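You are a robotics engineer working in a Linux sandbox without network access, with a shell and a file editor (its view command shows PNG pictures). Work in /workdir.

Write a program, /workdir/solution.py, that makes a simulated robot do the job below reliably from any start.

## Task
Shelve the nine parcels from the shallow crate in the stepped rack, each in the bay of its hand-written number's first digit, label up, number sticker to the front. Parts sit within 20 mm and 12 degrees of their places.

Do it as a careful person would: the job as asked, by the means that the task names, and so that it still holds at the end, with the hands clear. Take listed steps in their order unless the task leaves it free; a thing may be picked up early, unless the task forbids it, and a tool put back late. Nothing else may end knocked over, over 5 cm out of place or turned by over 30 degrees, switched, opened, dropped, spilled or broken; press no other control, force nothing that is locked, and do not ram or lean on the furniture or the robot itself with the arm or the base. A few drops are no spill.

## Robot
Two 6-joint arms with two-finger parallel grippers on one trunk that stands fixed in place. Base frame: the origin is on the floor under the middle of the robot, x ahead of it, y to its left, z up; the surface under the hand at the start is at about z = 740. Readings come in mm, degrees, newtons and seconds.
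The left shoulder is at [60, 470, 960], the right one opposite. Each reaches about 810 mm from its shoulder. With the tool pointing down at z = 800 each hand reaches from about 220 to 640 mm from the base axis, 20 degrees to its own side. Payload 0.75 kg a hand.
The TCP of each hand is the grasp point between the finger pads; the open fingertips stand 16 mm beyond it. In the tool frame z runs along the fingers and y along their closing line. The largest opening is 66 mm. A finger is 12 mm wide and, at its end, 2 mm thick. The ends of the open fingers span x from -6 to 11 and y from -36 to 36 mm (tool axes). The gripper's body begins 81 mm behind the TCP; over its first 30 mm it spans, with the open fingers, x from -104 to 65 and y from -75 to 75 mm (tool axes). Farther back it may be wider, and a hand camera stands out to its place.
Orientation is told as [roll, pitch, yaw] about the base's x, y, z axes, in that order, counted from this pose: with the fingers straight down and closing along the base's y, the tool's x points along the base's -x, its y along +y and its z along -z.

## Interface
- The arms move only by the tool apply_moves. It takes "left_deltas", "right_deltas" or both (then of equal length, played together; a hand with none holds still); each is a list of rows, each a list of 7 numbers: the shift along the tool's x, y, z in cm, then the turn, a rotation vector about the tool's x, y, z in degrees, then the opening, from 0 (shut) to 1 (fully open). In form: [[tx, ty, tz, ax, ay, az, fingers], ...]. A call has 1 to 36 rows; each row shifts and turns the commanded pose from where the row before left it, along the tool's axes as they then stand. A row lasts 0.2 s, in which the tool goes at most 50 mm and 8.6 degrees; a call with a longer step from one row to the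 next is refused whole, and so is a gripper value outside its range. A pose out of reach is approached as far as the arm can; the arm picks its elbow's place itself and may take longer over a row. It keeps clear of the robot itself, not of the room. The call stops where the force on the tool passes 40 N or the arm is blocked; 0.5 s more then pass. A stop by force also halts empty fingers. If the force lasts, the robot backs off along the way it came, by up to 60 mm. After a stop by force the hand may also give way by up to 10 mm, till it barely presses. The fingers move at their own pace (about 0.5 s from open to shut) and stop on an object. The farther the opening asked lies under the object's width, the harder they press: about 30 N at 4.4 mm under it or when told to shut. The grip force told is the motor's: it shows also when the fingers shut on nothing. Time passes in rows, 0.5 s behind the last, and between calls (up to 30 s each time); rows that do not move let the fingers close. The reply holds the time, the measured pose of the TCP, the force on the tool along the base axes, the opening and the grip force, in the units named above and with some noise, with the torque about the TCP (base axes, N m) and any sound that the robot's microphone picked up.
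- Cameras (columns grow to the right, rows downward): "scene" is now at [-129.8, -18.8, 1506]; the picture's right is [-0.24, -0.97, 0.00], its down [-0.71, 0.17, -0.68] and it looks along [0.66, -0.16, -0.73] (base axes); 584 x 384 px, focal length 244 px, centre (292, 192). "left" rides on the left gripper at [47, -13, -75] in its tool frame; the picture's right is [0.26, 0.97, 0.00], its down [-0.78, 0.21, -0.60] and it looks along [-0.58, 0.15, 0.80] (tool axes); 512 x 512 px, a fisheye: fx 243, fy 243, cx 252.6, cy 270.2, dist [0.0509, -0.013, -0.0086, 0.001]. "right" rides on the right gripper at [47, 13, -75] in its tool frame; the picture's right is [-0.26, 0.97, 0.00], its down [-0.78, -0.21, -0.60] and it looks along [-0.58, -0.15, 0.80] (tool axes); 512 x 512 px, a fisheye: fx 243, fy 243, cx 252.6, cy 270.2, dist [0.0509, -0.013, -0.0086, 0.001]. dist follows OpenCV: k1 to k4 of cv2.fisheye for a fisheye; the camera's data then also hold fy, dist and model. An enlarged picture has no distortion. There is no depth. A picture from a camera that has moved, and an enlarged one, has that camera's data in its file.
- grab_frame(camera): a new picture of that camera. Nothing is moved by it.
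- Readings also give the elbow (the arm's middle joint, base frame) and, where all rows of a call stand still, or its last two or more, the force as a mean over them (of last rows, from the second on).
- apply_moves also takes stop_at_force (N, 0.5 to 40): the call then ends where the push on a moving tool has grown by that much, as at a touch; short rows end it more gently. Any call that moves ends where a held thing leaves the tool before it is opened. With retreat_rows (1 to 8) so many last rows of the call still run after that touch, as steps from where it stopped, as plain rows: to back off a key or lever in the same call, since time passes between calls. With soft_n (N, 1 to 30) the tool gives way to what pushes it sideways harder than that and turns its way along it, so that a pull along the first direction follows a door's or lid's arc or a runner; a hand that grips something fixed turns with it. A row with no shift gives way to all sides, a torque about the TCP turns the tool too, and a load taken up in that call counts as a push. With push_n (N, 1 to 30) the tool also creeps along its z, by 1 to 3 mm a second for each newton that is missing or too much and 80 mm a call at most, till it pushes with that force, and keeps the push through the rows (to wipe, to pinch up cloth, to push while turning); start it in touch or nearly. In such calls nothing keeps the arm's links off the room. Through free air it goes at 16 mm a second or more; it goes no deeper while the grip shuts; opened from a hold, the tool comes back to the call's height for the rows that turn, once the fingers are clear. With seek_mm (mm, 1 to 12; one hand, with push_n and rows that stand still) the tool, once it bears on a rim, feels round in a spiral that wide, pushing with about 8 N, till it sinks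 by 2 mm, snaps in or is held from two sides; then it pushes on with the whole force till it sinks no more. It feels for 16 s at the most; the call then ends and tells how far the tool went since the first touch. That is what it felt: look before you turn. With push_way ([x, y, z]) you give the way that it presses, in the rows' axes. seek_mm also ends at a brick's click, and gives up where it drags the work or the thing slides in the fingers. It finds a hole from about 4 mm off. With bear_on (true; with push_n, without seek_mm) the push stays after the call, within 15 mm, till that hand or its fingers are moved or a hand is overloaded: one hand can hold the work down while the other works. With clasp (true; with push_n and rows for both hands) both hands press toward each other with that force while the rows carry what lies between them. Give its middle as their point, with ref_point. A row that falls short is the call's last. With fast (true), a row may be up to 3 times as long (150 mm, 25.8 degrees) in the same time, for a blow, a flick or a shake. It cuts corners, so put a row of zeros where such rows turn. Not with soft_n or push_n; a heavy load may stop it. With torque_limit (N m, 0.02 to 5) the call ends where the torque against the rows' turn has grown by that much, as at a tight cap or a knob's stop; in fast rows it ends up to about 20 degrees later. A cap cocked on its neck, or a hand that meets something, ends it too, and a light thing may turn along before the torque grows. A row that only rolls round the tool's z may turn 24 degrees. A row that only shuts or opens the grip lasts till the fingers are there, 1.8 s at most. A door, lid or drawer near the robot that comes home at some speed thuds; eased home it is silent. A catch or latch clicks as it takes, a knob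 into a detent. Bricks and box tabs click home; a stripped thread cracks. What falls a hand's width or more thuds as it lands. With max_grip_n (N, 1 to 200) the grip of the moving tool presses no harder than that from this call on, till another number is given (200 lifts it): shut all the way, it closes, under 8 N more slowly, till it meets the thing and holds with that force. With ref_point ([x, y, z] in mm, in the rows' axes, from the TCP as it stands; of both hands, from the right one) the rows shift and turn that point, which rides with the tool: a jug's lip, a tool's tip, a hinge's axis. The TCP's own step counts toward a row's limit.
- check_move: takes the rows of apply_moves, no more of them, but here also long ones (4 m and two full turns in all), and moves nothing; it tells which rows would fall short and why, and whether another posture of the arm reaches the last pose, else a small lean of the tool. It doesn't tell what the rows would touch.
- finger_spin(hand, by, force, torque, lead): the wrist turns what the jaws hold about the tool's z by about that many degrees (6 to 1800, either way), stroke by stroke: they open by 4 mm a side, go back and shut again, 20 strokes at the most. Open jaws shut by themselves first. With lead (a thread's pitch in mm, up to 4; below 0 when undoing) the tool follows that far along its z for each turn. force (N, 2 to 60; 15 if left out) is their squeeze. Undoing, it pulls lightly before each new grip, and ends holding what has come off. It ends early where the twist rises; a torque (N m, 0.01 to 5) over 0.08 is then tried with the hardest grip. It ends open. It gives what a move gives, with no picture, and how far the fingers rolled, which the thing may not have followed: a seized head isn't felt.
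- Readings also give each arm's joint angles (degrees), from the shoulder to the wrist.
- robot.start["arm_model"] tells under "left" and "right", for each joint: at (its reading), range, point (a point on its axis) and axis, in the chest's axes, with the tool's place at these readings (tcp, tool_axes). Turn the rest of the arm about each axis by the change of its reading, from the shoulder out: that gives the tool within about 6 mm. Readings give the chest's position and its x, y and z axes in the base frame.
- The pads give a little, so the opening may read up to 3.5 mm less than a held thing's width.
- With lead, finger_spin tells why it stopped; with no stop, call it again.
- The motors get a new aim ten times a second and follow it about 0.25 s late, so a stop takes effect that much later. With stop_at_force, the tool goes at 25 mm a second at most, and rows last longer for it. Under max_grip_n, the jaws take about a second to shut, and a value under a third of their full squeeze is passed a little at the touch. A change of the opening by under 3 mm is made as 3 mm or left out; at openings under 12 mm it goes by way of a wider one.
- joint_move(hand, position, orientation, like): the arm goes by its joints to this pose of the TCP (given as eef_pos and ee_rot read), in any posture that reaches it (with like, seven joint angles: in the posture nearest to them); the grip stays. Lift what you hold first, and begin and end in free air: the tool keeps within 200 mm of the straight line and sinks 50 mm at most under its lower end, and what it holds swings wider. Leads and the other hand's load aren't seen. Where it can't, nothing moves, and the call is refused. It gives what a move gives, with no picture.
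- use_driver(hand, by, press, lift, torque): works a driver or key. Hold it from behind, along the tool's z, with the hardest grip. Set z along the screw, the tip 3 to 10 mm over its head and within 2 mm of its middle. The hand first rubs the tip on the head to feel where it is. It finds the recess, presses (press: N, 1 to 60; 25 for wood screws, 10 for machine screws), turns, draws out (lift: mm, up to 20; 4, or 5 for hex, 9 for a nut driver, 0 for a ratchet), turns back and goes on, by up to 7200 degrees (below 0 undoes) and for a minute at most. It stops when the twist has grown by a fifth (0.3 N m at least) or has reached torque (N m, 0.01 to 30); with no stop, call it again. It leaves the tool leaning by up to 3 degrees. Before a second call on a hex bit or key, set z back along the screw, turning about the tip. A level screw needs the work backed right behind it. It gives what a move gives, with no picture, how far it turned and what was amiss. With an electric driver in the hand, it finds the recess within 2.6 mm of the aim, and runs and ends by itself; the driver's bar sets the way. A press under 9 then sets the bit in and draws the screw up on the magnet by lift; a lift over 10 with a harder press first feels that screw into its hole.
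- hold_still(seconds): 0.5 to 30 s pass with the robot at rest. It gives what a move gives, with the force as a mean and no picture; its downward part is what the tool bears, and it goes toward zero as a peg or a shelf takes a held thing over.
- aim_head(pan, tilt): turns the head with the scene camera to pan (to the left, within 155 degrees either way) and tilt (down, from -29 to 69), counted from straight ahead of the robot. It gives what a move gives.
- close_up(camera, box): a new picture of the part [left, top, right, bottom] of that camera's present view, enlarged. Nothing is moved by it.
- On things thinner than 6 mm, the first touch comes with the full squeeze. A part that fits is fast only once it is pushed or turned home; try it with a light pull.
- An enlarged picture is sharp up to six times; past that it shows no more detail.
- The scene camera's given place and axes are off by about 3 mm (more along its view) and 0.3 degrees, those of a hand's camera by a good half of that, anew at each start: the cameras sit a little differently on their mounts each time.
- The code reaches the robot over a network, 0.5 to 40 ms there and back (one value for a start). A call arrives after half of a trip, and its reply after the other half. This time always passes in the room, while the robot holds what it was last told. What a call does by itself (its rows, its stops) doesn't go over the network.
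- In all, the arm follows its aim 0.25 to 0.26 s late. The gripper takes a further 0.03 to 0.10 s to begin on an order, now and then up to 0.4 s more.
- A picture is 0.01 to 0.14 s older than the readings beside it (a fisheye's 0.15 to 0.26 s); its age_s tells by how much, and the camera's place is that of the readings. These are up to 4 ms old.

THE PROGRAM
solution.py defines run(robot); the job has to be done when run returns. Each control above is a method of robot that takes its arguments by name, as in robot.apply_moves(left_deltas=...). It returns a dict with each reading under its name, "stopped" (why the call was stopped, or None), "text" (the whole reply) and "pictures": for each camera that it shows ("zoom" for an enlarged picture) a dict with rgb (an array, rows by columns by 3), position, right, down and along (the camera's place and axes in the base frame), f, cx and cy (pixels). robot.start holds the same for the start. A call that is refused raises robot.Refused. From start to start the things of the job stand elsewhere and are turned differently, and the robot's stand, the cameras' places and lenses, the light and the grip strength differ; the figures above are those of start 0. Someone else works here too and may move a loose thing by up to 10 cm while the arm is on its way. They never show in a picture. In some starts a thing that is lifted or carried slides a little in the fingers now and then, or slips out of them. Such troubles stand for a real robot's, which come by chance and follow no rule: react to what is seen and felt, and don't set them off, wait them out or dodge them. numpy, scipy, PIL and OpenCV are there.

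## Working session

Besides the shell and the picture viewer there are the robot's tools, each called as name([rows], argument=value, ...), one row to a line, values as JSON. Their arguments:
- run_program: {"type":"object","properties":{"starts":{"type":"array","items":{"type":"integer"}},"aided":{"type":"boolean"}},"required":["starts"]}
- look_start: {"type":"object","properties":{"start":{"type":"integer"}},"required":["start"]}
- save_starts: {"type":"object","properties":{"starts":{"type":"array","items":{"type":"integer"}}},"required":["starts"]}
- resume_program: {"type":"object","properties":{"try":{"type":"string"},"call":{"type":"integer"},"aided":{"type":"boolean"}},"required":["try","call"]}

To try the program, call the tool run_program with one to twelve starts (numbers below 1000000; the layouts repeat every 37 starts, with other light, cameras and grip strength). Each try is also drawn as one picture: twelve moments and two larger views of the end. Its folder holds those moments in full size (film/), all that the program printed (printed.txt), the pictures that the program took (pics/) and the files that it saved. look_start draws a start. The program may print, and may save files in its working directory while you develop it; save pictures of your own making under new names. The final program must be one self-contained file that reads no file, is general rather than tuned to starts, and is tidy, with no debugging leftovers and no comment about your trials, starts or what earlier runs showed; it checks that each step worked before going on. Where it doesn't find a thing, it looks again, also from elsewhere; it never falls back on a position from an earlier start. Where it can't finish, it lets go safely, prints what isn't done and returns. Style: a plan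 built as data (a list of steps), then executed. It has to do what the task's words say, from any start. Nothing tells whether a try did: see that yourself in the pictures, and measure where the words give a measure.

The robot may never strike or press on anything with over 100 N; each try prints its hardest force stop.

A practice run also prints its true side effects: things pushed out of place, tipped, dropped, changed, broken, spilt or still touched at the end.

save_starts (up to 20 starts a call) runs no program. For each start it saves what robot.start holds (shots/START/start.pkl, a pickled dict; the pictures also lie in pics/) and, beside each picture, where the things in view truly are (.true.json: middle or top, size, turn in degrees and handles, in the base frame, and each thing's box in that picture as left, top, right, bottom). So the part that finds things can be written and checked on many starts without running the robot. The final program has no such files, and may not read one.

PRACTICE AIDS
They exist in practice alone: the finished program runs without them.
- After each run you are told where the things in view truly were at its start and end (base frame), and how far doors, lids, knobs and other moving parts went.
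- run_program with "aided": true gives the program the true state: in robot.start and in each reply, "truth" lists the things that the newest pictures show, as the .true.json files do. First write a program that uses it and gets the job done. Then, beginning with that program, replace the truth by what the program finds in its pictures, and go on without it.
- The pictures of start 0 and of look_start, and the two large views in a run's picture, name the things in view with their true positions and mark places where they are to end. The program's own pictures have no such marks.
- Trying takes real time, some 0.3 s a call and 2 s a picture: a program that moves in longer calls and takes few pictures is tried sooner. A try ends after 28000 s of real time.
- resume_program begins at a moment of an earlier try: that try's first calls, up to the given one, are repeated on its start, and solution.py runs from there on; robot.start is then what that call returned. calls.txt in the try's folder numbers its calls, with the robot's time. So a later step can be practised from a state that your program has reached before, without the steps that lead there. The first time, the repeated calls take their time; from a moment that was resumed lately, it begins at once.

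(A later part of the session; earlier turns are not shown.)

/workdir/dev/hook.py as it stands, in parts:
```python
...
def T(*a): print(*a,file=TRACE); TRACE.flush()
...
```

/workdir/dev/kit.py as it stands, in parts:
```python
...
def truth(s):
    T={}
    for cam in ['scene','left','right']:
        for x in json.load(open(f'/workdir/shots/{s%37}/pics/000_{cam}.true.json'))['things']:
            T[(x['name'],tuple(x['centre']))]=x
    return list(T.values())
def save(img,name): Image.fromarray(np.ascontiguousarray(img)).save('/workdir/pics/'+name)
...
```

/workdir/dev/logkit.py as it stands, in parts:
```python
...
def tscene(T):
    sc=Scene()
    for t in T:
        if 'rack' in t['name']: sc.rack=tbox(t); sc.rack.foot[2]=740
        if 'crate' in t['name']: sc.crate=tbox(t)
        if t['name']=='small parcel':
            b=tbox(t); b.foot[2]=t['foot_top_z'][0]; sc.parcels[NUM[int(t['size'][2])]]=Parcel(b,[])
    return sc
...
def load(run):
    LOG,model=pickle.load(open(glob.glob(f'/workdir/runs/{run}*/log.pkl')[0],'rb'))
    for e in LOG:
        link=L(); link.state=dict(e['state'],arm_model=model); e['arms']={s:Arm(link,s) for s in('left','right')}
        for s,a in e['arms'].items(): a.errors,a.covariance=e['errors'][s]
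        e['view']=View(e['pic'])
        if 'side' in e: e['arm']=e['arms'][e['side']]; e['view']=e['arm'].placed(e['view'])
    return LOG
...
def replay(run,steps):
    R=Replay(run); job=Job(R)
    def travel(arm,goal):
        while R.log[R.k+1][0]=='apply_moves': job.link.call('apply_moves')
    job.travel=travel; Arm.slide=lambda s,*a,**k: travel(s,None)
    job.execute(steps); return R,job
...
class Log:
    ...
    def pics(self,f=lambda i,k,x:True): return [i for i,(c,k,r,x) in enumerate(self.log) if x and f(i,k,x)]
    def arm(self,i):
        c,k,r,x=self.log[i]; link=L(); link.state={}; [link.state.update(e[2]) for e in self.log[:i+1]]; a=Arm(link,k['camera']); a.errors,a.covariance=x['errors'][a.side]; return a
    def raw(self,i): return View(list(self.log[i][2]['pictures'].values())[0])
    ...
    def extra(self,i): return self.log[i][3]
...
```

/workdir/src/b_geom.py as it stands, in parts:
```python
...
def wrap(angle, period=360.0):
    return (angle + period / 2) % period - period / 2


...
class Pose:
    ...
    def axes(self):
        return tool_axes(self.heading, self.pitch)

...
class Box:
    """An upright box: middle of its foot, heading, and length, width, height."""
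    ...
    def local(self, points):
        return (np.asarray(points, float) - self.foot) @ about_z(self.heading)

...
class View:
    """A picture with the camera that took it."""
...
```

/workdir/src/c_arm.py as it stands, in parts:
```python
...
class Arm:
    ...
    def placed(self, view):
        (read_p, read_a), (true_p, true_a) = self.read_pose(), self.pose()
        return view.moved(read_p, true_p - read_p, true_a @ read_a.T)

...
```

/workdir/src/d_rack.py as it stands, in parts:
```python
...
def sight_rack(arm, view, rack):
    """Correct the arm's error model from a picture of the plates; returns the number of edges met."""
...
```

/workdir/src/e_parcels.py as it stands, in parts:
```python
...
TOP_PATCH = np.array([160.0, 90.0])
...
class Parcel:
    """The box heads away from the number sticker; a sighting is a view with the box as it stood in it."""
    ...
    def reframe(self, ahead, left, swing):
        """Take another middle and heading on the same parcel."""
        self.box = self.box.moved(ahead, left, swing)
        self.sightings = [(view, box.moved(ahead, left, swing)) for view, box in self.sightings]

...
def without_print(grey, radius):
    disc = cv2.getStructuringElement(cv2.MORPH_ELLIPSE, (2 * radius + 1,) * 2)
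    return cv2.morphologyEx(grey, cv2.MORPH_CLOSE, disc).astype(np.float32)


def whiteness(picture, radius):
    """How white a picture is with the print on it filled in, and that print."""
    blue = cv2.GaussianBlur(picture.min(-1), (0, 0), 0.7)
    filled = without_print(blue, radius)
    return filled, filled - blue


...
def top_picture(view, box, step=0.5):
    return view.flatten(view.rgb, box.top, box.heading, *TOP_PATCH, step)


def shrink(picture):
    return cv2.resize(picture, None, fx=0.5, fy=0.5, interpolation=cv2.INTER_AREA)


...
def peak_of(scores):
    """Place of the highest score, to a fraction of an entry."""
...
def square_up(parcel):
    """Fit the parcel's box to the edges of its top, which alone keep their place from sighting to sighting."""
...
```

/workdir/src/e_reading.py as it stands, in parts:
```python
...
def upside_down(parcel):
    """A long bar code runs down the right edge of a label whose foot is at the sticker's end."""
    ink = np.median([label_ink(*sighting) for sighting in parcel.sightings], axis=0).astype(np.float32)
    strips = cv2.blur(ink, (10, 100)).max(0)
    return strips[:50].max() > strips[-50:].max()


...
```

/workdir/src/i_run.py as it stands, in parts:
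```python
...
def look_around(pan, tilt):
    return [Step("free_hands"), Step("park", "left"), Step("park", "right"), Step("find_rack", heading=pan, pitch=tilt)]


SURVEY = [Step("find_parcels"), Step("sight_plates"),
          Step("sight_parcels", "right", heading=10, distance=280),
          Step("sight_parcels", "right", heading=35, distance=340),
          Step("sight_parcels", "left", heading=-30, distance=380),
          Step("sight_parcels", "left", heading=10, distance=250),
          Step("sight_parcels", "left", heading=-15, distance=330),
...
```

```bash
cd /workdir && cat runs/026_start225/printed.txt | head -20; ls runs/026_start225/film runs/026_start225/pics | head -40; tail -3 runs/026_start225/calls.txt | cut -c1-200; grep -n -A45 -- '-- shelve right 5' runs/026_start225/trace.txt | cut -c1-200
```

```text
All nine parcels are shelved.
runs/026_start225/film:
00_0s.png
01_38s.png
02_80s.png
03_120s.png
04_169s.png
05_233s.png
06_329s.png
07_462s.png
08_643s.png
09_755s.png
10_884s.png
11_955s.png

runs/026_start225/pics:
000_left.json
000_left.png
000_right.json
000_right.png
000_scene.json
000_scene.png
005_scene.json
005_scene.png
006_zoom.json
006_zoom.png
007_zoom.json
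007_zoom.png
008_zoom.json
008_zoom.png
011_right.json
011_right.png
013_right.json
013_right.png
016_right.json
016_right.png
018_right.json
018_right.png
021_right.json
021_right.png
023_right.json
511 954.5 s close_up
512 954.5 s close_up
513 954.5 s close_up
487:-- shelve right 5 False 0.0 0.0 0.0
488-233 433.3 right 32  [ 379.5 -372.   959.6] 0.0 -0.1 F [8.1, 2.7, -0.9] gap 45.8 12.0 
489-        miss [-0.9 -1.3  1.5] [ 0.4  0.2 -0.1] [-0.4 -1.3  1.3  0.1 -1.1  0. ]
490-234 close_up {'camera': 'scene', 'box': [289, 136, 421, 217]}
491-      FIT_RACK (array([-0. ,  0.4,  0. ]), np.float64(-0.0))
492-235 grab_frame {'camera': 'right'}
493-      SIGHT_RACK 24
494-      SLID 0.93 [ 0.5  4.5 -3. ] grip 10.3
495-236 437.0 right 14  [ 395.3 -370.1  887.1] 0.2 -2.2 F [0.9, 0.9, 2.1] gap 45.8 12.4 
496-        miss [2.4 0.5 1.5] [ 0.2 -0.7 -0. ] [-1.2  1.   1.3  1.1 -1.   0. ]
497-237 438.7 right 6  [ 394.2 -370.4  882.9] 0.2 -2.6 F [1.4, 0.0, 3.1] gap 45.8 11.6 
498-        miss [1.4 0.3 2.2] [ 0.1 -0.3 -0. ] [ 0.8  1.3  1.7  0.1 -1.   0. ]
499-238 440.7 right 7  [ 394.9 -370.7  862.6] 0.1 -2.6 F [1.4, 0.9, 1.7] gap 45.8 11.5 
500-        miss [2.1 0.  3.1] [ 0.1 -0.3 -0.1] [-0.9  0.9  1.3 -0.4 -0.9 -0. ]
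501-239 442.4 right 6  [ 394.4 -370.4  850.5] 0.0 -2.4 F [1.4, 0.5, 3.2] gap 45.8 12.1 
502-        miss [1.6 0.2 1.7] [ 0.3 -0.6 -0.1] [-0.2  1.4  1.7  0.8 -1.1  0. ]
503-240 444.1 right 6  [ 395.7 -370.1  842.4] 0.2 -2.4 F [1.6, 0.6, 3.1] gap 45.8 11.9 
504-        miss [2.8 0.5 3.1] [ 0.1 -0.6 -0. ] [-0.2  1.3  1.7 -1.1 -1.3 -0. ]
505-241 445.9 right 6  [ 397.2 -369.9  839.3] 0.2 -2.0 F [3.3, -0.2, 7.7] gap 45.8 11.6 
506-        miss [4.3 0.7 5.7] [ 0.1 -0.9  0.1] [ 2.2  2.6  3.3 -0.7 -1.4 -0. ]
507-242 447.6 right 6  [ 397.6 -369.9  839.4] 0.2 -1.9 F [2.7, -0.3, 6.0] gap 45.8 11.6 
508-        miss [4.8 0.8 5.8] [ 0.2 -1.   0.1] [ 2.1  2.2  2.7  1.4 -1.4  0. ]
509-243 448.9 right 3  [ 398.3 -369.1  839.4] 0.1 -1.7 F [1.7, 0.8, 1.3] gap 53.6 0.1 
510-244 451.7 right 11  [ 397.8 -368.5  910.2] 0.2 -2.0 F [0.3, -0.8, -5.8] gap 53.6 0.1 
511-        miss [-0.5  0.6  0.8] [0.  0.3 0.1] [ 1.7 -1.8 -1.8 -1.6  1.2 -0. ]
512-245 grab_frame {'camera': 'right'}
513-      LOCATE 0.88 shift [ 5.4 -0.6  0. ] 0.0
514--- pick left 8 True 0 0.0 0.0
515-246 454.9 right 11  [ 327.8 -470.7 1036.9] 0.1 -0.2 F [1.1, 0.5, -4.8] gap 53.6 0.0 
516-        miss [-2.2 -0.7 -3.1] [0.3 0.2 0.2] [-0.8 -1.8 -1.7  0.   1.   0. ]
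517-247 461.9 left 32  [368.1 109.3 849.1] 178.6 0.5 F [-5.9, 7.4, -0.2] gap 65.8 0.1 
518-        miss [ 0.8 -0.6 -2.9] [-0.2  0.5  0.3] [-0.5  0.5 -1.6 -1.3  1.1 -0. ]
519-248 grab_frame {'camera': 'left'}
520-      LOCATE 0.96 shift [ 1.1 -1.2  0. ] 0.0
521-      FIT_FINGERS (66.0, -0.5, array([64.3, 16.1]))
522-249 464.1 left 6  [369.3 106.  842. ] 177.9 -0.1 F [-5.0, 7.6, 1.5] gap 65.8 0.0 
523-        miss [ 0.7 -0.6 -1. ] [ 0.3 -0.1 -0.4] [-2.5  0.9 -1.   1.7 -1.1  0. ]
524-250 465.8 left 6  [370.2 105.3 839.3] 178.2 0.1 F [-6.3, 7.0, 1.5] gap 65.8 0.1 
525-        miss [-0.3  0.1  1.3] [-0.1  0.1 -0.1] [ 1.1  0.9 -1.1 -1.7 -1.  -0. ]
526-251 467.7 left 7  [371.6 104.2 819. ] 178.7 -0.1 F [1.7, -1.9, 2.8] gap 65.8 0.1 
527-        miss [-1.7  1.1  1.9] [-0.3 -0.1  0.4] [-0.3  0.8  1.3  0.5 -1.   0. ]
528-252 469.5 left 6  [371.1 106.1 807.9] 178.3 -0.3 F [-0.2, -0.2, 2.7] gap 65.8 0.0 
529-        miss [-1.1 -0.8  1.1] [ 0.  -0.3  0. ] [ 0.7  0.8  0.8  0.5 -1.2  0. ]
530-253 471.2 left 6  [370.9 105.  799.8] 178.3 -0.3 F [0.4, -1.4, 3.4] gap 65.8 0.0 
531-        miss [-1.   0.4  2.3] [-0.2 -0.3  0. ] [ 1.5  1.   1.3 -1.  -1.1 -0. ]
532-254 472.9 left 6  [371.1 104.1 793.3] 178.4 -0.3 F [2.2, -2.2, 2.1] gap 65.8 0.1 
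```

```bash
cd /workdir && cat dev/logkit.py; ls dev | head -80
```

```text
import sys,pickle,time,glob; sys.path.insert(0,'/workdir/dev')
from kit import save,grid,plot,truth
exec(''.join(open(f).read() for f in sorted(glob.glob('/workdir/src/[a-y]_*.py'))))
np.set_printoptions(suppress=True,linewidth=200,precision=2)
NUM={61:1,77:2,57:3,69:4,65:5,81:6,73:7,59:8,55:9}
def tbox(t): return Box(np.array([*t['centre'][:2],t['centre'][2]-t['size'][2]/2],float),t['yaw']+90,np.array(t['size'],float)[[1,0,2]])
def tscene(T):
    sc=Scene()
    for t in T:
        if 'rack' in t['name']: sc.rack=tbox(t); sc.rack.foot[2]=740
        if 'crate' in t['name']: sc.crate=tbox(t)
        if t['name']=='small parcel':
            b=tbox(t); b.foot[2]=t['foot_top_z'][0]; sc.parcels[NUM[int(t['size'][2])]]=Parcel(b,[])
    return sc
class L: pass
def load(run):
    LOG,model=pickle.load(open(glob.glob(f'/workdir/runs/{run}*/log.pkl')[0],'rb'))
    for e in LOG:
        link=L(); link.state=dict(e['state'],arm_model=model); e['arms']={s:Arm(link,s) for s in('left','right')}
        for s,a in e['arms'].items(): a.errors,a.covariance=e['errors'][s]
        e['view']=View(e['pic'])
        if 'side' in e: e['arm']=e['arms'][e['side']]; e['view']=e['arm'].placed(e['view'])
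    return LOG
def draw(img,view,box,col=(0,255,0),top_only=False):
    C=box.world(lattice((-.5,.5),(-.5,.5),(0,1))*box.size)
    for i in range(8):
        for b in (1,2,4):
            if i&b==0 and (not top_only or (i&1 and b!=1)):
                P=view.project(np.linspace(C[i],C[i|b],10)); cv2.polylines(img,[np.round((P-.5)*16).astype(np.int32)],False,col,1,cv2.LINE_AA,4)
    return img
class Replay:
    class Refused(Exception): pass
    def __init__(self,run):
        self.dir=sorted(glob.glob(f'/workdir/runs/{run}'))[0]; self.log=pickle.load(open(self.dir+'/log.pkl','rb')); self.start=self.log[0][2]; self.k=0
        self.seed=int(self.dir.split('start')[-1]); self.truth=tscene(truth(self.seed))
    def __getattr__(self,name):
        def f(**k):
            self.k+=1; c,_,r,_=self.log[self.k]; assert c==name,(c,name,self.k); return r
        return f
def replay(run,steps):
    R=Replay(run); job=Job(R)
    def travel(arm,goal):
        while R.log[R.k+1][0]=='apply_moves': job.link.call('apply_moves')
    job.travel=travel; Arm.slide=lambda s,*a,**k: travel(s,None)
    job.execute(steps); return R,job
def nearest(R,box): return min(R.truth.parcels.items(),key=lambda p:np.linalg.norm((p[1].box.top-box.top)[:2]))
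class Log:
    def __init__(self,run):
        self.dir=sorted(glob.glob(f'/workdir/runs/{run}'))[0]; self.log=pickle.load(open(self.dir+'/log.pkl','rb')); self.seed=int(self.dir.split('start')[-1])
    def pics(self,f=lambda i,k,x:True): return [i for i,(c,k,r,x) in enumerate(self.log) if x and f(i,k,x)]
    def arm(self,i):
        c,k,r,x=self.log[i]; link=L(); link.state={}; [link.state.update(e[2]) for e in self.log[:i+1]]; a=Arm(link,k['camera']); a.errors,a.covariance=x['errors'][a.side]; return a
    def raw(self,i): return View(list(self.log[i][2]['pictures'].values())[0])
    def view(self,i): return self.raw(i) if self.log[i][1]['camera']=='scene' else self.arm(i).placed(self.raw(i))
    def extra(self,i): return self.log[i][3]
    def true(self,i): return {NUM.get(int(t['size'][2])):t for t in self.log[i][2].get('truth') or [] if t['name']=='small parcel'}
aid1.py
build.sh
cal.py
cal1.pkl
cal12.pkl
cal2.py
cal3.py
cal7.pkl
cases.py
collect.py
ed.py
ev.py
hook.py
kit.py
lab0.py
lag.py
lag2.py
lag3.py
lag4.py
lag5.py
lag_exp.py
logkit.py
mv.py
mv2.py
plan_test.py
rack0.py
rack1.py
rack2.py
rackfit.pkl
replay_cal.py
shove.py
solution_019.py
solution_020.py
solution_024.py
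t1.py
t10.py
t11.py
t12.py
t13.py
t14.py
t15.py
t16.py
t17.py
t18.py
t19.py
t2.py
t20.py
t21.py
t22.py
t23.py
t24.py
t25.py
t26.py
t27.py
t3.py
t4.py
t5.py
t6.py
t7.py
t8.py
t9.py
```

```bash
cd /workdir && cat > dev/t28.py <<'E'
import sys; sys.path.insert(0,'/workdir/dev')
from logkit import *
import re,ast
rows=[]
for d in sorted(glob.glob('/workdir/runs/02[56]_*')):
    lg=Log(d.split('/')[-1])
    again=[l for l in open(d+'/trace.txt') if 'AGAIN' in l][-1]; again=ast.literal_eval(again.split('AGAIN')[1].strip())
    for i in lg.pics(lambda i,k,x: k['camera']=='right' and x['step'] and x['step']['action']=='shelve' and not x['hold']):
        x=lg.extra(i); a=lg.arm(i); rack=Box(**x['rack']); n=x['step']['number']
        place=Box(**x['boxes'][n]); raw=lg.raw(i); v0=a.placed(raw); c=sight_rack(a,v0,rack); v1=a.placed(raw)
        top=place.top; ray=(top-v0.position)@v0.axes; t1=v1.position+v1.axes@ray
        rows.append((n,c,*(t1-top)))
        print(d[-12:],n,c,(t1-top).round(1),'head',again.get(n))
rows=np.array(rows); print(np.median(rows[:,1]),(rows[:,1]>=30).mean(),rows[:,2:].std(0),np.abs(rows[:,2:]).max(0))
E
python dev/t28.py | tail -75
```

```text
025_start221 4 53 [-0.2 -0.1  0.2] head [-1.0, 2.0]
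025_start221 8 20 [0. 0. 0.] head [-3.0, 3.0]
025_start221 5 11 [ 0.  0. -0.] head [-3.0, 4.0]
025_start222 3 107 [ 0.2 -0.1 -0.2] head [0.0, 3.0]
025_start222 1 50 [ 0.1  0.3 -0.1] head [1.0, 3.0]
025_start222 2 60 [0.1 0.1 0.1] head [3.0, 2.0]
025_start222 7 65 [ 0.4 -0.  -0.1] head [-3.0, 5.0]
025_start222 6 25 [ 0.  0. -0.] head [-3.0, 3.0]
025_start222 4 53 [ 0.2 -0.   0.1] head [-0.0, 5.0]
025_start222 9 13 [-0.  0.  0.] head [-4.0, 8.0]
025_start222 5 5 [ 0.  0. -0.] head [5.0, 1.0]
025_start223 3 124 [-0.1 -0.2 -0.5] head [-4.0, 2.0]
025_start223 2 78 [-0.  -0.1 -0.2] head [-2.0, -1.0]
025_start223 8 78 [ 0.1 -0.3 -0.4] head [-2.0, 3.0]
025_start223 7 60 [ 0.1 -0.1 -0.3] head [-5.0, 3.0]
025_start223 1 34 [-0.1  0.1 -0.1] head [-2.0, 3.0]
025_start223 6 21 [ 0.  0. -0.] head [-6.0, 2.0]
025_start223 4 42 [-0.1 -0.   0. ] head [-4.0, 2.0]
025_start223 9 18 [ 0.  0. -0.] head [-8.0, 4.0]
025_start223 5 7 [ 0.  0. -0.] head [-3.0, 2.0]
026_start220 3 117 [ 0.1  0.1 -0.3] head [-1.0, 1.0]
026_start220 1 54 [ 0.2  0.4 -0.2] head [0.0, 4.0]
026_start220 2 62 [ 0.1  0.2 -0.1] head [0.0, 3.0]
026_start220 6 42 [ 0.4  0.  -0.3] head [-2.0, 2.0]
026_start220 9 43 [ 0.1 -0.1 -0.3] head [-1.0, 1.0]
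026_start220 7 45 [ 0.1  0.  -0. ] head [-2.0, 5.0]
026_start220 4 45 [0.1 0.  0.1] head [-1.0, 2.0]
026_start220 8 28 [-0.  0.  0.] head [2.0, 4.0]
026_start220 5 4 [ 0.  0. -0.] head [2.0, 2.0]
026_start222 1 98 [-0.2  0.3 -0.1] head [1.0, 3.0]
026_start222 3 105 [ 0.1 -0.  -0.2] head [2.0, 3.0]
026_start222 2 51 [-0.   0.   0.2] head [3.0, 4.0]
026_start222 7 66 [ 0.4  0.  -0. ] head [-5.0, 6.0]
026_start222 6 24 [-0.  0.  0.] head [1.0, 5.0]
026_start222 9 9 [ 0.  0. -0.] head [-1.0, 7.0]
026_start222 4 46 [0.1 0.  0.2] head [2.0, 4.0]
026_start222 5 5 [ 0.  0. -0.] head [1.0, 2.0]
026_start222 8 2 [0. 0. 0.] head [-3.0, 6.0]
026_start224 1 58 [0.2 0.3 0. ] head [-1.0, -1.0]
026_start224 3 88 [ 0.1  0.1 -0. ] head [3.0, 1.0]
026_start224 2 41 [ 0.1 -0.   0.2] head [4.0, 3.0]
026_start224 6 23 [0. 0. 0.] head [-0.0, 2.0]
026_start224 9 32 [ 0.2  0.1 -0. ] head [-1.0, 1.0]
026_start224 4 45 [-0.1 -0.   0.1] head [3.0, 0.0]
026_start224 7 11 [0. 0. 0.] head [-1.0, 1.0]
026_start224 8 13 [0. 0. 0.] head [-1.0, 1.0]
026_start224 5 3 [ 0.  0. -0.] head [4.0, -1.0]
026_start225 1 70 [ 0.   0.4 -0.2] head [-2.0, -2.0]
026_start225 3 107 [-0.2  0.  -0.3] head [-4.0, 1.0]
026_start225 2 60 [-0.1  0.3 -0.2] head [-3.0, 1.0]
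026_start225 5 44 [-0.7 -0.3 -0.3] head [1.0, 1.0]
026_start225 8 61 [ 0.1 -0.1 -0.1] head [-6.0, 2.0]
026_start225 7 24 [0. 0. 0.] head [-6.0, 2.0]
026_start225 6 0 [-0.  0.  0.] head [-5.0, 0.0]
026_start225 9 13 [0. 0. 0.] head [-8.0, 2.0]
026_start225 4 15 [0. 0. 0.] head [-2.0, 2.0]
026_start226 3 136 [-0.1 -0.1 -0.3] head [-2.0, -2.0]
026_start226 1 87 [ 0.1 -0.1  0. ] head [-3.0, -1.0]
026_start226 2 73 [-0.  0. -0.] head [2.0, 0.0]
026_start226 6 52 [ 0.2  0.  -0.2] head [-5.0, 3.0]
026_start226 4 62 [-0.1 -0.2 -0. ] head [-2.0, 1.0]
026_start226 5 24 [-0.  0.  0.] head [-1.0, -2.0]
026_start226 9 20 [-0.  0.  0.] head [-5.0, 1.0]
026_start226 7 12 [0. 0. 0.] head [-4.0, 2.0]
026_start226 8 3 [0. 0. 0.] head [-1.0, 0.0]
026_start227 1 85 [ 0.2  0.3 -0. ] head [-3.0, 2.0]
026_start227 3 120 [0.1 0.  0.1] head [2.0, 3.0]
026_start227 2 71 [0.2 0.2 0. ] head [2.0, 1.0]
026_start227 7 70 [ 0.1 -0.1 -0.2] head [2.0, 5.0]
026_start227 6 33 [ 0.1  0.  -0.1] head [-2.0, 1.0]
026_start227 9 39 [-0.  -0.1 -0.1] head [-1.0, 2.0]
026_start227 4 45 [0.1 0.  0.2] head [3.0, 5.0]
026_start227 5 11 [ 0.  0. -0.] head [4.0, 3.0]
026_start227 8 1 [0. 0. 0.] head [-1.0, 2.0]
44.5 0.65 [0.14 0.19 0.17] [0.75 1.47 0.65]
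```

```bash
cd /workdir && cat > dev/t29.py <<'E'
import sys; sys.path.insert(0,'/workdir/dev')
from logkit import *
rows=[]
for d in sorted(glob.glob('/workdir/runs/02[456]_*')):
    lg=Log(d.split('/')[-1]); tr=tscene(truth(lg.seed%37))
    ii=lg.pics(lambda i,k,x: x['step'] and x['step']['action']=='pick')
    if not ii: continue
    x=lg.extra(ii[0])
    for n,b in x['boxes'].items():
        b=Box(**b); t=tr.parcels[n].box; off=t.local(b.foot); ds=b.size-t.size; dh=wrap(b.heading-t.heading)
        rows.append((*off[:2],*ds,dh))
        if abs(ds[0])>4 or abs(ds[1])>3 or abs(ds[2])>4 or abs(dh)>2.5: print(d[-12:],n,'off',off[:2].round(1),'size',b.size.round(1),t.size,'dh',round(dh,1))
rows=np.array(rows); print(len(rows),np.median(rows,0),np.percentile(np.abs(rows),[50,90,99],axis=0))
E
python dev/t29.py
```

```text
024_start200 9 off [-7.3 -3.4] size [107.8  50.   59.8] [109.  52.  55.] dh -0.7
024_start200 3 off [-10.2  -7.4] size [95.  53.1 61.5] [99. 55. 57.] dh -2.3
024_start200 1 off [-9.7 -3. ] size [107.5  51.2  65.1] [111.  54.  61.] dh 0.1
024_start200 6 off [-5.8 -5.3] size [102.2  49.3  84.6] [105.  53.  81.] dh -1.1
024_start200 5 off [11.5 -0. ] size [105.1  45.1  69.4] [107.  47.  65.] dh -0.5
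024_start200 8 off [-6.4 -0.2] size [94.9 44.2 61.8] [97. 49. 59.] dh -2.9
024_start201 8 off [12.5  1.1] size [97.9 45.3 58.5] [97. 49. 59.] dh -2.0
024_start202 7 off [-6.4 -1.9] size [115.7  48.8  76.4] [114.  55.  73.] dh -0.7
024_start202 8 off [ 6.7 -1.1] size [97.1 45.2 59.9] [97. 49. 59.] dh -3.0
024_start203 7 off [4.3 5.7] size [113.6  48.4  76.1] [114.  55.  73.] dh -0.6
024_start203 8 off [-3.7 -5.8] size [96.4 45.5 61.4] [97. 49. 59.] dh -3.5
024_start204 3 off [-10.6   0.1] size [95.9 53.5 61. ] [99. 55. 57.] dh -0.6
024_start204 4 off [-7.7  0. ] size [110.9  49.1  73.1] [113.  51.  69.] dh 2.0
024_start204 6 off [-8.   0.3] size [103.2  49.7  84.6] [105.  53.  81.] dh -1.0
024_start204 9 off [-7.6  2.5] size [107.4  50.4  59.1] [109.  52.  55.] dh -0.2
024_start204 8 off [-5.4  4.6] size [95.8 44.9 60.1] [97. 49. 59.] dh -3.0
024_start205 9 off [-2.8 -1. ] size [107.8  50.1  59.1] [109.  52.  55.] dh 0.4
024_start205 6 off [-3.  -3.2] size [103.9  49.5  84.5] [105.  53.  81.] dh 0.4
024_start205 8 off [-1.4  1.6] size [95.6 43.9 60.6] [97. 49. 59.] dh -1.7
024_start206 7 off [ 4.2 -1.4] size [112.8  48.2  73.1] [114.  55.  73.] dh -0.7
024_start206 6 off [-3.5 -0.9] size [105.   49.7  80.9] [105.  53.  81.] dh -0.3
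024_start206 8 off [-3.1  0.2] size [96.4 45.6 58.8] [97. 49. 59.] dh -2.7
024_start207 9 off [-8.3 -5.2] size [107.9  50.1  60.2] [109.  52.  55.] dh -0.1
024_start207 1 off [-9.6 -5.6] size [108.6  51.   65.2] [111.  54.  61.] dh -0.3
024_start207 7 off [10.6  4.6] size [112.1  47.5  76.9] [114.  55.  73.] dh -1.0
024_start207 6 off [-8.4 -7.1] size [103.9  49.2  85. ] [105.  53.  81.] dh -1.1
024_start207 2 off [8.3 2.9] size [100.1  46.4  81.3] [103.  49.  77.] dh 0.7
024_start207 5 off [10.3  3.4] size [105.   45.6  69.8] [107.  47.  65.] dh -0.6
024_start207 8 off [-7.7 -3.9] size [95.7 45.  62.8] [97. 49. 59.] dh -0.9
024_start208 9 off [-3.1 -2.9] size [108.3  50.3  59.1] [109.  52.  55.] dh -0.3
024_start208 6 off [-3.  -3.7] size [103.7  49.9  83.8] [105.  53.  81.] dh -0.8
024_start208 7 off [4.7 2.1] size [113.2  47.7  76.3] [114.  55.  73.] dh -2.0
024_start208 5 off [5.9 2.1] size [104.9  45.3  69.3] [107.  47.  65.] dh -0.9
024_start208 8 off [-3.  -1.5] size [96.2 45.2 62.2] [97. 49. 59.] dh -2.9
024_start209 6 off [-2.8  1.7] size [104.   49.6  83.9] [105.  53.  81.] dh -0.4
024_start209 7 off [ 5.4 -4. ] size [113.7  48.2  75.9] [114.  55.  73.] dh -0.5
024_start209 8 off [-3.5  4. ] size [95.9 44.9 60.5] [97. 49. 59.] dh -3.3
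024_start210 4 off [-4.8  4. ] size [110.8  49.3  74.9] [113.  51.  69.] dh 0.9
024_start210 7 off [ 5.7 -5.2] size [113.1  53.4  78.2] [114.  55.  73.] dh -0.7
024_start210 3 off [-7.3  5.2] size [95.9 53.9 63.3] [99. 55. 57.] dh 0.0
024_start210 6 off [-4.3  5.1] size [103.1  50.2  86.1] [105.  53.  81.] dh -0.1
024_start210 9 off [-4.2  6.2] size [107.5  51.1  60.8] [109.  52.  55.] dh 0.4
024_start210 1 off [-5.4  7.7] size [108.8  51.   65.9] [111.  54.  61.] dh -0.6
024_start210 5 off [ 5.8 -9.1] size [106.2  45.2  69.3] [107.  47.  65.] dh -0.2
024_start210 8 off [-3.4  8.8] size [95.7 44.2 62.3] [97. 49. 59.] dh -2.0
024_start211 8 off [0.7 7.3] size [96.8 44.9 60.1] [97. 49. 59.] dh -2.9
025_start212 9 off [-2.7 -0.8] size [108.   51.4  59.2] [109.  52.  55.] dh -1.0
025_start212 6 off [-2.4 -1.9] size [103.9  50.   84.5] [105.  53.  81.] dh -1.0
025_start212 8 off [-1.5  0.4] size [96.  45.3 60.5] [97. 49. 59.] dh -1.9
025_start213 9 off [-2.4 -4.2] size [108.   50.4  59.1] [109.  52.  55.] dh -1.0
025_start213 1 off [-4.8 -4.1] size [108.   51.5  65.4] [111.  54.  61.] dh -0.7
025_start213 3 off [-5.6 -7.1] size [97.6 53.5 61.2] [99. 55. 57.] dh -2.0
025_start213 6 off [-1.4 -6.1] size [103.7  49.5  83.5] [105.  53.  81.] dh -1.4
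025_start213 7 off [4.2 3.3] size [112.8  47.6  76.9] [114.  55.  73.] dh -1.5
025_start213 5 off [5.  2.1] size [104.2  45.2  70.3] [107.  47.  65.] dh 0.4
025_start213 8 off [-3.2 -2.4] size [95.9 45.2 62.5] [97. 49. 59.] dh -1.5
025_start214 6 off [-3.4 -4.8] size [103.9  49.8  83.1] [105.  53.  81.] dh -1.0
025_start214 7 off [4.5 2. ] size [114.3  48.1  75.4] [114.  55.  73.] dh -1.7
025_start214 8 off [-1.8 -2.2] size [96.2 45.2 60. ] [97. 49. 59.] dh -2.5
025_start215 7 off [1.1 0.5] size [112.8  48.   77.2] [114.  55.  73.] dh -2.0
025_start215 9 off [-0.  -2.2] size [109.1  50.9  59.3] [109.  52.  55.] dh -0.4
025_start215 1 off [-0.8 -2.9] size [109.3  51.5  65.3] [111.  54.  61.] dh -0.3
025_start215 3 off [-1.3 -3.6] size [97.2 53.6 61.5] [99. 55. 57.] dh -1.8
025_start215 5 off [2.9 1.6] size [106.7  46.   69.7] [107.  47.  65.] dh -1.2
025_start215 8 off [-0.8 -1. ] size [96.3 45.  62.1] [97. 49. 59.] dh -2.0
025_start216 9 off [-8.5 -8.4] size [107.3  50.3  61.2] [109.  52.  55.] dh -0.0
025_start216 3 off [ -9.8 -10.7] size [95.7 53.9 61.9] [99. 55. 57.] dh 0.5
025_start216 4 off [ -7.2 -11.3] size [110.   48.6  74. ] [113.  51.  69.] dh -0.0
025_start216 1 off [-10.6  -8.2] size [106.7  50.9  66.5] [111.  54.  61.] dh -1.1
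025_start216 6 off [-7.6 -9.8] size [103.   49.2  86. ] [105.  53.  81.] dh -0.7
025_start216 7 off [10.8  9.4] size [111.8  52.4  77.9] [114.  55.  73.] dh -1.0
025_start216 2 off [8.2 5.7] size [99.2 46.5 82.1] [103.  49.  77.] dh 0.2
025_start216 5 off [12.3  5.1] size [103.1  45.   70.9] [107.  47.  65.] dh -1.2
025_start216 8 off [-8.2 -5.2] size [94.9 44.5 63.4] [97. 49. 59.] dh -3.8
025_start217 8 off [ 2.8 -1.8] size [97.6 45.9 58. ] [97. 49. 59.] dh -2.3
025_start218 7 off [0.3 3.1] size [113.8  48.3  74. ] [114.  55.  73.] dh 0.0
025_start218 6 off [ 0.5 -5.8] size [104.4  49.8  81.4] [105.  53.  81.] dh -1.0
025_start218 8 off [ 0.8 -4.6] size [96.6 45.2 59.5] [97. 49. 59.] dh -2.5
025_start219 8 off [10.6 -1.6] size [97.4 45.3 56.8] [97. 49. 59.] dh -1.3
025_start220 3 off [-1.9 -1.3] size [97.6 54.  60.8] [99. 55. 57.] dh -3.1
025_start220 6 off [-0.4 -0.4] size [104.2  49.9  83.4] [105.  53.  81.] dh -1.0
025_start220 8 off [-0.3  1.1] size [96.  45.2 59.6] [97. 49. 59.] dh -1.1
025_start221 6 off [-0.2 -2.5] size [104.4  49.7  82.8] [105.  53.  81.] dh -0.8
025_start221 8 off [-0.5 -0.5] size [96.1 45.1 60.3] [97. 49. 59.] dh -1.7
025_start222 3 off [-7.7 -1.2] size [97.4 54.6 61.3] [99. 55. 57.] dh -3.2
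025_start222 8 off [254.4 523.9] size [106.4  50.1  18.1] [97. 49. 59.] dh -119.0
025_start223 7 off [ 4.2 -0.4] size [113.2  53.4  77.5] [114.  55.  73.] dh -1.0
025_start223 4 off [-2.3  0.7] size [111.5  48.8  73.8] [113.  51.  69.] dh 0.0
025_start223 1 off [-4.2  2. ] size [109.1  51.6  65.2] [111.  54.  61.] dh -1.0
025_start223 9 off [-3.6  1.9] size [108.7  51.   59.7] [109.  52.  55.] dh -0.6
025_start223 6 off [-2.8  0.3] size [104.4  50.3  85.5] [105.  53.  81.] dh 0.0
025_start223 3 off [-3.6 -0.1] size [97.4 53.7 62.5] [99. 55. 57.] dh -2.7
025_start223 5 off [ 5.9 -3.2] size [106.2  45.6  69.2] [107.  47.  65.] dh 0.0
025_start223 8 off [-2.6  3.5] size [96.4 44.7 60.7] [97. 49. 59.] dh -2.4
026_start220 6 off [-0.5 -0.5] size [104.6  49.8  83.3] [105.  53.  81.] dh -0.8
026_start220 8 off [-0.5  1.1] size [96.5 45.2 59.5] [97. 49. 59.] dh -3.1
026_start222 8 off [-6.3  3.4] size [96.3 44.7 59.7] [97. 49. 59.] dh -1.5
026_start224 6 off [-3.8 -0.8] size [104.1  49.9  82.6] [105.  53.  81.] dh -1.0
026_start224 7 off [ 4.6 -1.8] size [113.4  48.1  74.7] [114.  55.  73.] dh -0.5
026_start224 8 off [-3.9  1.3] size [96.1 44.9 59.6] [97. 49. 59.] dh -2.9
026_start225 9 off [-4.5  1.6] size [108.1  50.4  59.4] [109.  52.  55.] dh -1.0
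026_start225 6 off [-4.8  0.6] size [103.6  49.3  84.4] [105.  53.  81.] dh -0.3
026_start225 5 off [15.1 -4.5] size [89.3 46.3 69.4] [107.  47.  65.] dh 0.0
026_start225 8 off [-3.1  4.1] size [95.6 44.9 61.4] [97. 49. 59.] dh -0.7
026_start226 8 off [-0.5  0.5] size [96.7 45.3 59. ] [97. 49. 59.] dh -2.9
026_start227 8 off [2.7 3.8] size [96.5 45.4 60.1] [97. 49. 59.] dh -1.0
270 [-0.75 -0.67 -1.13 -1.93  2.96 -0.67] [[ 3.97  2.17  1.17  1.95  2.99  0.8 ]
 [ 9.37  6.6   2.8   3.83  4.45  2.  ]
 [12.71 10.06  4.05  7.1   5.97  3.37]]
```

```bash
cd /workdir && cat > dev/t30.py <<'E'
import sys,copy; sys.path.insert(0,'/workdir/dev')
from logkit import *
out={}
for d in sorted(glob.glob('/workdir/runs/02[456]_*')):
    name=d.split('/')[-1]
    try:
        R,job=replay(name,look_around(0,54)[1:]+SURVEY[:-2])
    except Exception as e:
        print(name,'skip',repr(e)[:80]); continue
    tr=tscene(truth(R.seed%37)) if R.seed>=37 else R.truth
    for p in job.scene.parcels.values():
        n,t=min(tr.parcels.items(),key=lambda q:np.linalg.norm((q[1].box.top-p.box.top)[:2]))
        tops=[(View.__new__(View),b) for v,b in p.sightings]
        out[name,n]=([(vars(v),vars(b)) for v,b in p.sightings],vars(p.box),t.box.size)
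    print(name,'ok',flush=True)
pickle.dump(out,open('/tmp/sq.pkl','wb'))
E
sed -i 's/self.truth=tscene(truth(self.seed))/self.truth=tscene(truth(self.seed%37))/' dev/logkit.py; timeout 550 python dev/t30.py; ls -la /tmp/sq.pkl
```

```text
024_start200 ok
024_start201 ok
024_start202 ok
024_start203 skip AssertionError(('close_up', 'grab_frame', 8))
024_start204 ok
024_start205 ok
024_start206 ok
024_start207 ok
024_start208 ok
024_start209 ok
024_start210 ok
024_start211 ok
025_start212 ok
025_start213 ok
025_start214 skip AssertionError(('close_up', 'grab_frame', 8))
025_start215 ok
025_start216 ok
025_start217 ok
025_start218 ok
025_start219 ok
025_start220 ok
025_start221 ok
025_start222 skip AssertionError(('apply_moves', 'close_up', 7))
025_start223 ok
026_start220 ok
026_start222 ok
026_start224 ok
026_start225 ok
026_start226 ok
026_start227 ok
-rw-r--r-- 1 agent agent 315786475 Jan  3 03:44 /tmp/sq.pkl
```

```bash
cd /workdir && cat > dev/t31.py <<'E'
import sys,copy; sys.path.insert(0,'/workdir/dev')
from logkit import *
D=pickle.load(open('/tmp/sq.pkl','rb'))
def mk(e):
    S=[]
    for v,b in e[0]:
        w=View.__new__(View); w.__dict__.update(v); S.append((w,Box(**b)))
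    return Parcel(Box(**e[1]),S)
if __name__=='__main__':
    p=mk(D['026_start225',5]); ims=[]
    for k in range(2):
        square_up(p); print(p.box.size)
    for v,b in p.sightings:
        im=top_picture(v,b).copy(); L,W=p.box.size[:2]
        cv2.rectangle(im,(int(90-W),int(160-L)),(int(90+W),int(160+L)),(0,255,0),1); ims.append(im)
    from PIL import Image
    Image.fromarray(np.hstack(ims)).save('/tmp/sq.png')
E
python dev/t31.py
```

```text
[89.6  45.79 69.45]
[89.27 46.26 69.45]
```

View /tmp/sq.png

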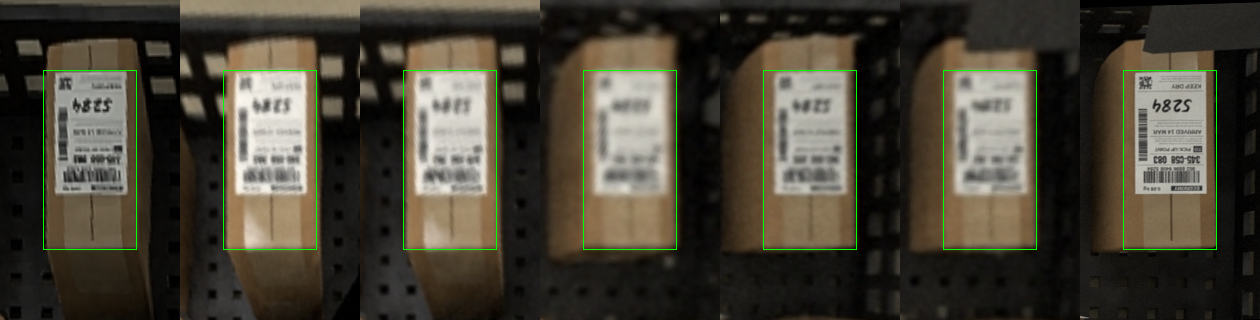

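```bash
cd /workdir && cat > dev/t32.py <<'E'
import sys; sys.path.insert(0,'/workdir/dev')
from t31 import *
def square_new(parcel, LEN=(92,120), WID=(42,60), RL=20, RW=8):
    shades = []
    for sighting in parcel.sightings:
        red = without_print(shrink(top_picture(*sighting))[..., 0], 2)
        cardboard = np.percentile(red[38:-38, 23:-23], 15)
        shades.append(np.log(np.clip(red, 0.2 * cardboard + 1, 1.3 * cardboard + 2)))
    middle, fits = (TOP_PATCH - 1) / 2, []
    for swing in range(-14, 15):
        rotation = cv2.getRotationMatrix2D(tuple(middle[::-1]), -swing, 1.0)
        turned = np.array([cv2.warpAffine(shade, rotation, shade.shape[::-1]) for shade in shades])
        score, edges = 0.0, []
        for axis, span, (least, most), reach, weight in ((1, 17, LEN, RL, 1.0), (2, 45, WID, RW, 2.0)):
            slope = np.gradient(turned, axis=axis).swapaxes(axis, 2)
            across = np.abs(np.arange(slope.shape[1]) - middle[2 - axis]) < span
            rising, falling = (np.clip(sign * slope[:, across], 0, 0.12).mean((0, 1)) for sign in (1, -1))
            offsets = middle[axis - 1] - np.arange(slope.shape[2])
            apart, centre = offsets[:, None] - offsets, (offsets[:, None] + offsets) / 2
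            pairs = (rising[:, None] + falling) * ((least < apart) & (apart < most) & (np.abs(centre) < reach))
            score += weight * pairs.max()
            edges += list(middle[axis - 1] - peak_of(pairs))
        fits.append((score, swing, edges))
    _, swing, (back, front, left, right) = max(fits)
    parcel.reframe(0, 0, swing)
    parcel.reframe((back + front) / 2, (left + right) / 2, 0)
    parcel.box = replace(parcel.box, size=np.array([back - front, left - right, parcel.box.size[2]]))
rows=[]
for key,e in D.items():
    a,b=mk(e),mk(e)
    for k in range(2): square_up(a); square_new(b)
    d=a.box.local(b.box.foot)[:2]; dh=wrap(a.box.heading-b.box.heading)
    rows.append([*(a.box.size-e[2])[:2],*(b.box.size-e[2])[:2],*d,dh])
    if np.abs(d).max()>1.2 or abs(dh)>1.5: print(key,np.round(rows[-1],1))
rows=np.array(rows); print(len(rows)); print(np.percentile(rows,[0,1,10,50,90,99,100],axis=0))
E
timeout 570 python dev/t32.py
```

```text
('024_start201', 6) [  0.2  -2.3 -11.   -2.2   5.7   0.    0. ]
('024_start201', 7) [ 1.4  2.1  1.5  1.5 -0.1  0.6 -2. ]
('024_start206', 7) [ -1.2  -6.8 -17.   -6.8  -7.9  -0.    0. ]
('024_start210', 6) [ -1.9  -2.8 -11.2  -2.7   6.    0.    0. ]
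('024_start211', 4) [ -1.   -1.9 -16.5  -2.    7.4   0.    1. ]
('025_start212', 6) [ -1.1  -3.  -11.1  -3.    6.    0.    0. ]
('025_start213', 2) [-3.4 -2.1 -3.4 -5.2 -0.1 -2.   0. ]
('025_start215', 6) [ -0.3  -2.9 -11.1  -2.7   5.4   0.1   0. ]
('025_start216', 7) [ -2.2  -2.6 -17.8  -2.4  -7.7  -0.1   0. ]
('025_start216', 2) [-3.8 -2.5 -4.3 -5.2 -0.3 -2.4  2. ]
('025_start217', 6) [ 0.9 -2.3  1.   5.1  0.  -4.2  1. ]
('025_start217', 3) [-1.5 -0.3 -1.4  3.1  0.1 -2.6  1. ]
('025_start219', 4) [ -0.4  -1.3 -15.6  -1.2   7.8   0.1   0. ]
('025_start219', 6) [  1.1  -2.2 -11.   -2.2   6.3   0.2  -1. ]
('025_start220', 8) [-1.  -3.8 -0.7 -3.7 -0.1 -0.   2. ]
('025_start221', 2) [-2.7 -1.8 -2.7 -5.3  0.  -2.1  0. ]
('025_start223', 6) [ -0.6  -2.7 -11.2  -2.7   6.5  -0.1   0. ]
('026_start224', 6) [-0.9 -3.1 -0.9 -8.2 -0.   2.6  0. ]
('026_start225', 5) [-17.7  -0.7  -2.2  -0.9   7.9   0.1  -1. ]
243
[[-17.73  -7.52 -17.81  -8.21  -7.87  -4.2   -2.  ]
 [ -3.92  -7.18 -16.11  -7.38  -0.38  -2.26  -1.  ]
 [ -2.8   -3.83  -3.13  -4.01  -0.    -0.     0.  ]
 [ -1.14  -1.96  -1.19  -1.96  -0.    -0.     0.  ]
 [  0.13  -0.85   0.11  -0.85   0.     0.     0.  ]
 [  1.12   0.06   1.07   1.91   7.04   0.16   1.  ]
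 [  1.67   2.11   1.67   5.05   7.91   2.56   2.  ]]
```

```bash
cd /workdir && cat > dev/t32.py <<'E'
import sys; sys.path.insert(0,'/workdir/dev')
from t31 import *
def square_new(parcel, mode):
    shades = []
    for sighting in parcel.sightings:
        red = without_print(shrink(top_picture(*sighting))[..., 0], 2)
        cardboard = np.percentile(red[38:-38, 23:-23], 15)
        shades.append(np.log(np.clip(red, 0.2 * cardboard + 1, 1.3 * cardboard + 2)))
    middle, fits = (TOP_PATCH - 1) / 2, []
    for swing in range(-14, 15):
        rotation = cv2.getRotationMatrix2D(tuple(middle[::-1]), -swing, 1.0)
        turned = np.array([cv2.warpAffine(shade, rotation, shade.shape[::-1]) for shade in shades])
        score, edges = 0.0, []
        for axis, span, (nearest, farthest), weight in ((1, mode, (42, 66), 1.0), (2, 45, (20, 31), 2.0)):
            slope = np.gradient(turned, axis=axis).swapaxes(axis, 2)
            across = np.abs(np.arange(slope.shape[1]) - middle[2 - axis]) < span
            offsets = middle[axis - 1] - np.arange(slope.shape[2])
            for sign in (1, -1):
                profile = np.clip(sign * slope[:, across], 0, 0.12).mean((0, 1))
                profile *= (nearest < sign * offsets) & (sign * offsets < farthest)
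                score += weight * profile.max()
                edges.append(middle[axis - 1] - peak_of(profile)[0])
        fits.append((score, swing, edges))
    return max(fits)
def square_mask(parcel):
    shades, whites = [], []
    for sighting in parcel.sightings:
        top = shrink(top_picture(*sighting))
        red = without_print(top[..., 0], 2)
        cardboard = np.percentile(red[38:-38, 23:-23], 15)
        shades.append(np.log(np.clip(red, 0.2 * cardboard + 1, 1.3 * cardboard + 2)))
        white = whiteness(top, 2)[0]
        whites.append(white / np.percentile(white[38:-38, 23:-23], 90))
    label = np.median(whites, axis=0)[:, 35:-35].mean(1) > 0.7
    rows = np.flatnonzero(label)
    return label
p=mk(D['026_start225',5]); print(square_new(p,17))
rows=[]
for key,e in D.items():
    a=mk(e); b0=a.box
    square_up(a); square_up(a)
    up=upside_down(a)
    a.reframe(0,0,180*up)
    lab=square_mask(a); r=79.5-np.flatnonzero(lab[20:-20])-20
    rows.append([key[1],a.box.local(b0.foot)[0],r.max(),r.min(),a.box.size[0]/2])
rows=np.array(rows)
for n in range(1,10):
    r=rows[rows[:,0]==n]; print(n,np.percentile(r[:,1:],[0,50,100],axis=0).T.round(1).tolist())
E
timeout 570 python dev/t32.py
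```

```text
(np.float32(0.6400498), 0, [np.float64(42.603579096496105), np.float64(-46.99999961256981), np.float64(23.45421250909567), np.float64(-22.33339749276638)])
1 [[-5.8, -3.9, -1.8], [31.5, 32.5, 33.5], [-41.5, -40.5, -38.5], [53.4, 54.8, 55.8]]
2 [[-11.6, -7.1, -2.6], [23.5, 24.5, 25.5], [-48.5, -39.5, -38.5], [49.6, 50.1, 51.1]]
3 [[-4.1, 1.7, 4.5], [38.5, 39.5, 40.5], [-43.5, -35.5, -34.5], [47.5, 48.6, 49.7]]
4 [[-7.8, -5.8, -4.5], [26.5, 27.5, 53.5], [-40.5, -39.5, -36.5], [54.9, 55.9, 56.5]]
5 [[-12.8, -4.9, 7.9], [16.5, 25.5, 43.5], [-44.5, -36.5, -35.5], [44.6, 53.1, 53.9]]
6 [[-9.9, -4.1, -3.3], [29.5, 30.5, 49.5], [-40.5, -39.5, -38.5], [51.1, 52.1, 53.1]]
7 [[-2.6, -1.6, 0.6], [9.5, 34.5, 54.5], [-55.5, -40.5, -15.5], [55.7, 56.7, 57.8]]
8 [[-4.3, 3.6, 8.1], [33.5, 34.5, 47.5], [-30.5, -29.5, -29.5], [47.5, 48.1, 49.0]]
9 [[1.7, 4.3, 6.2], [38.5, 39.5, 39.5], [-30.5, -30.5, -29.5], [53.6, 54.3, 55.0]]
```

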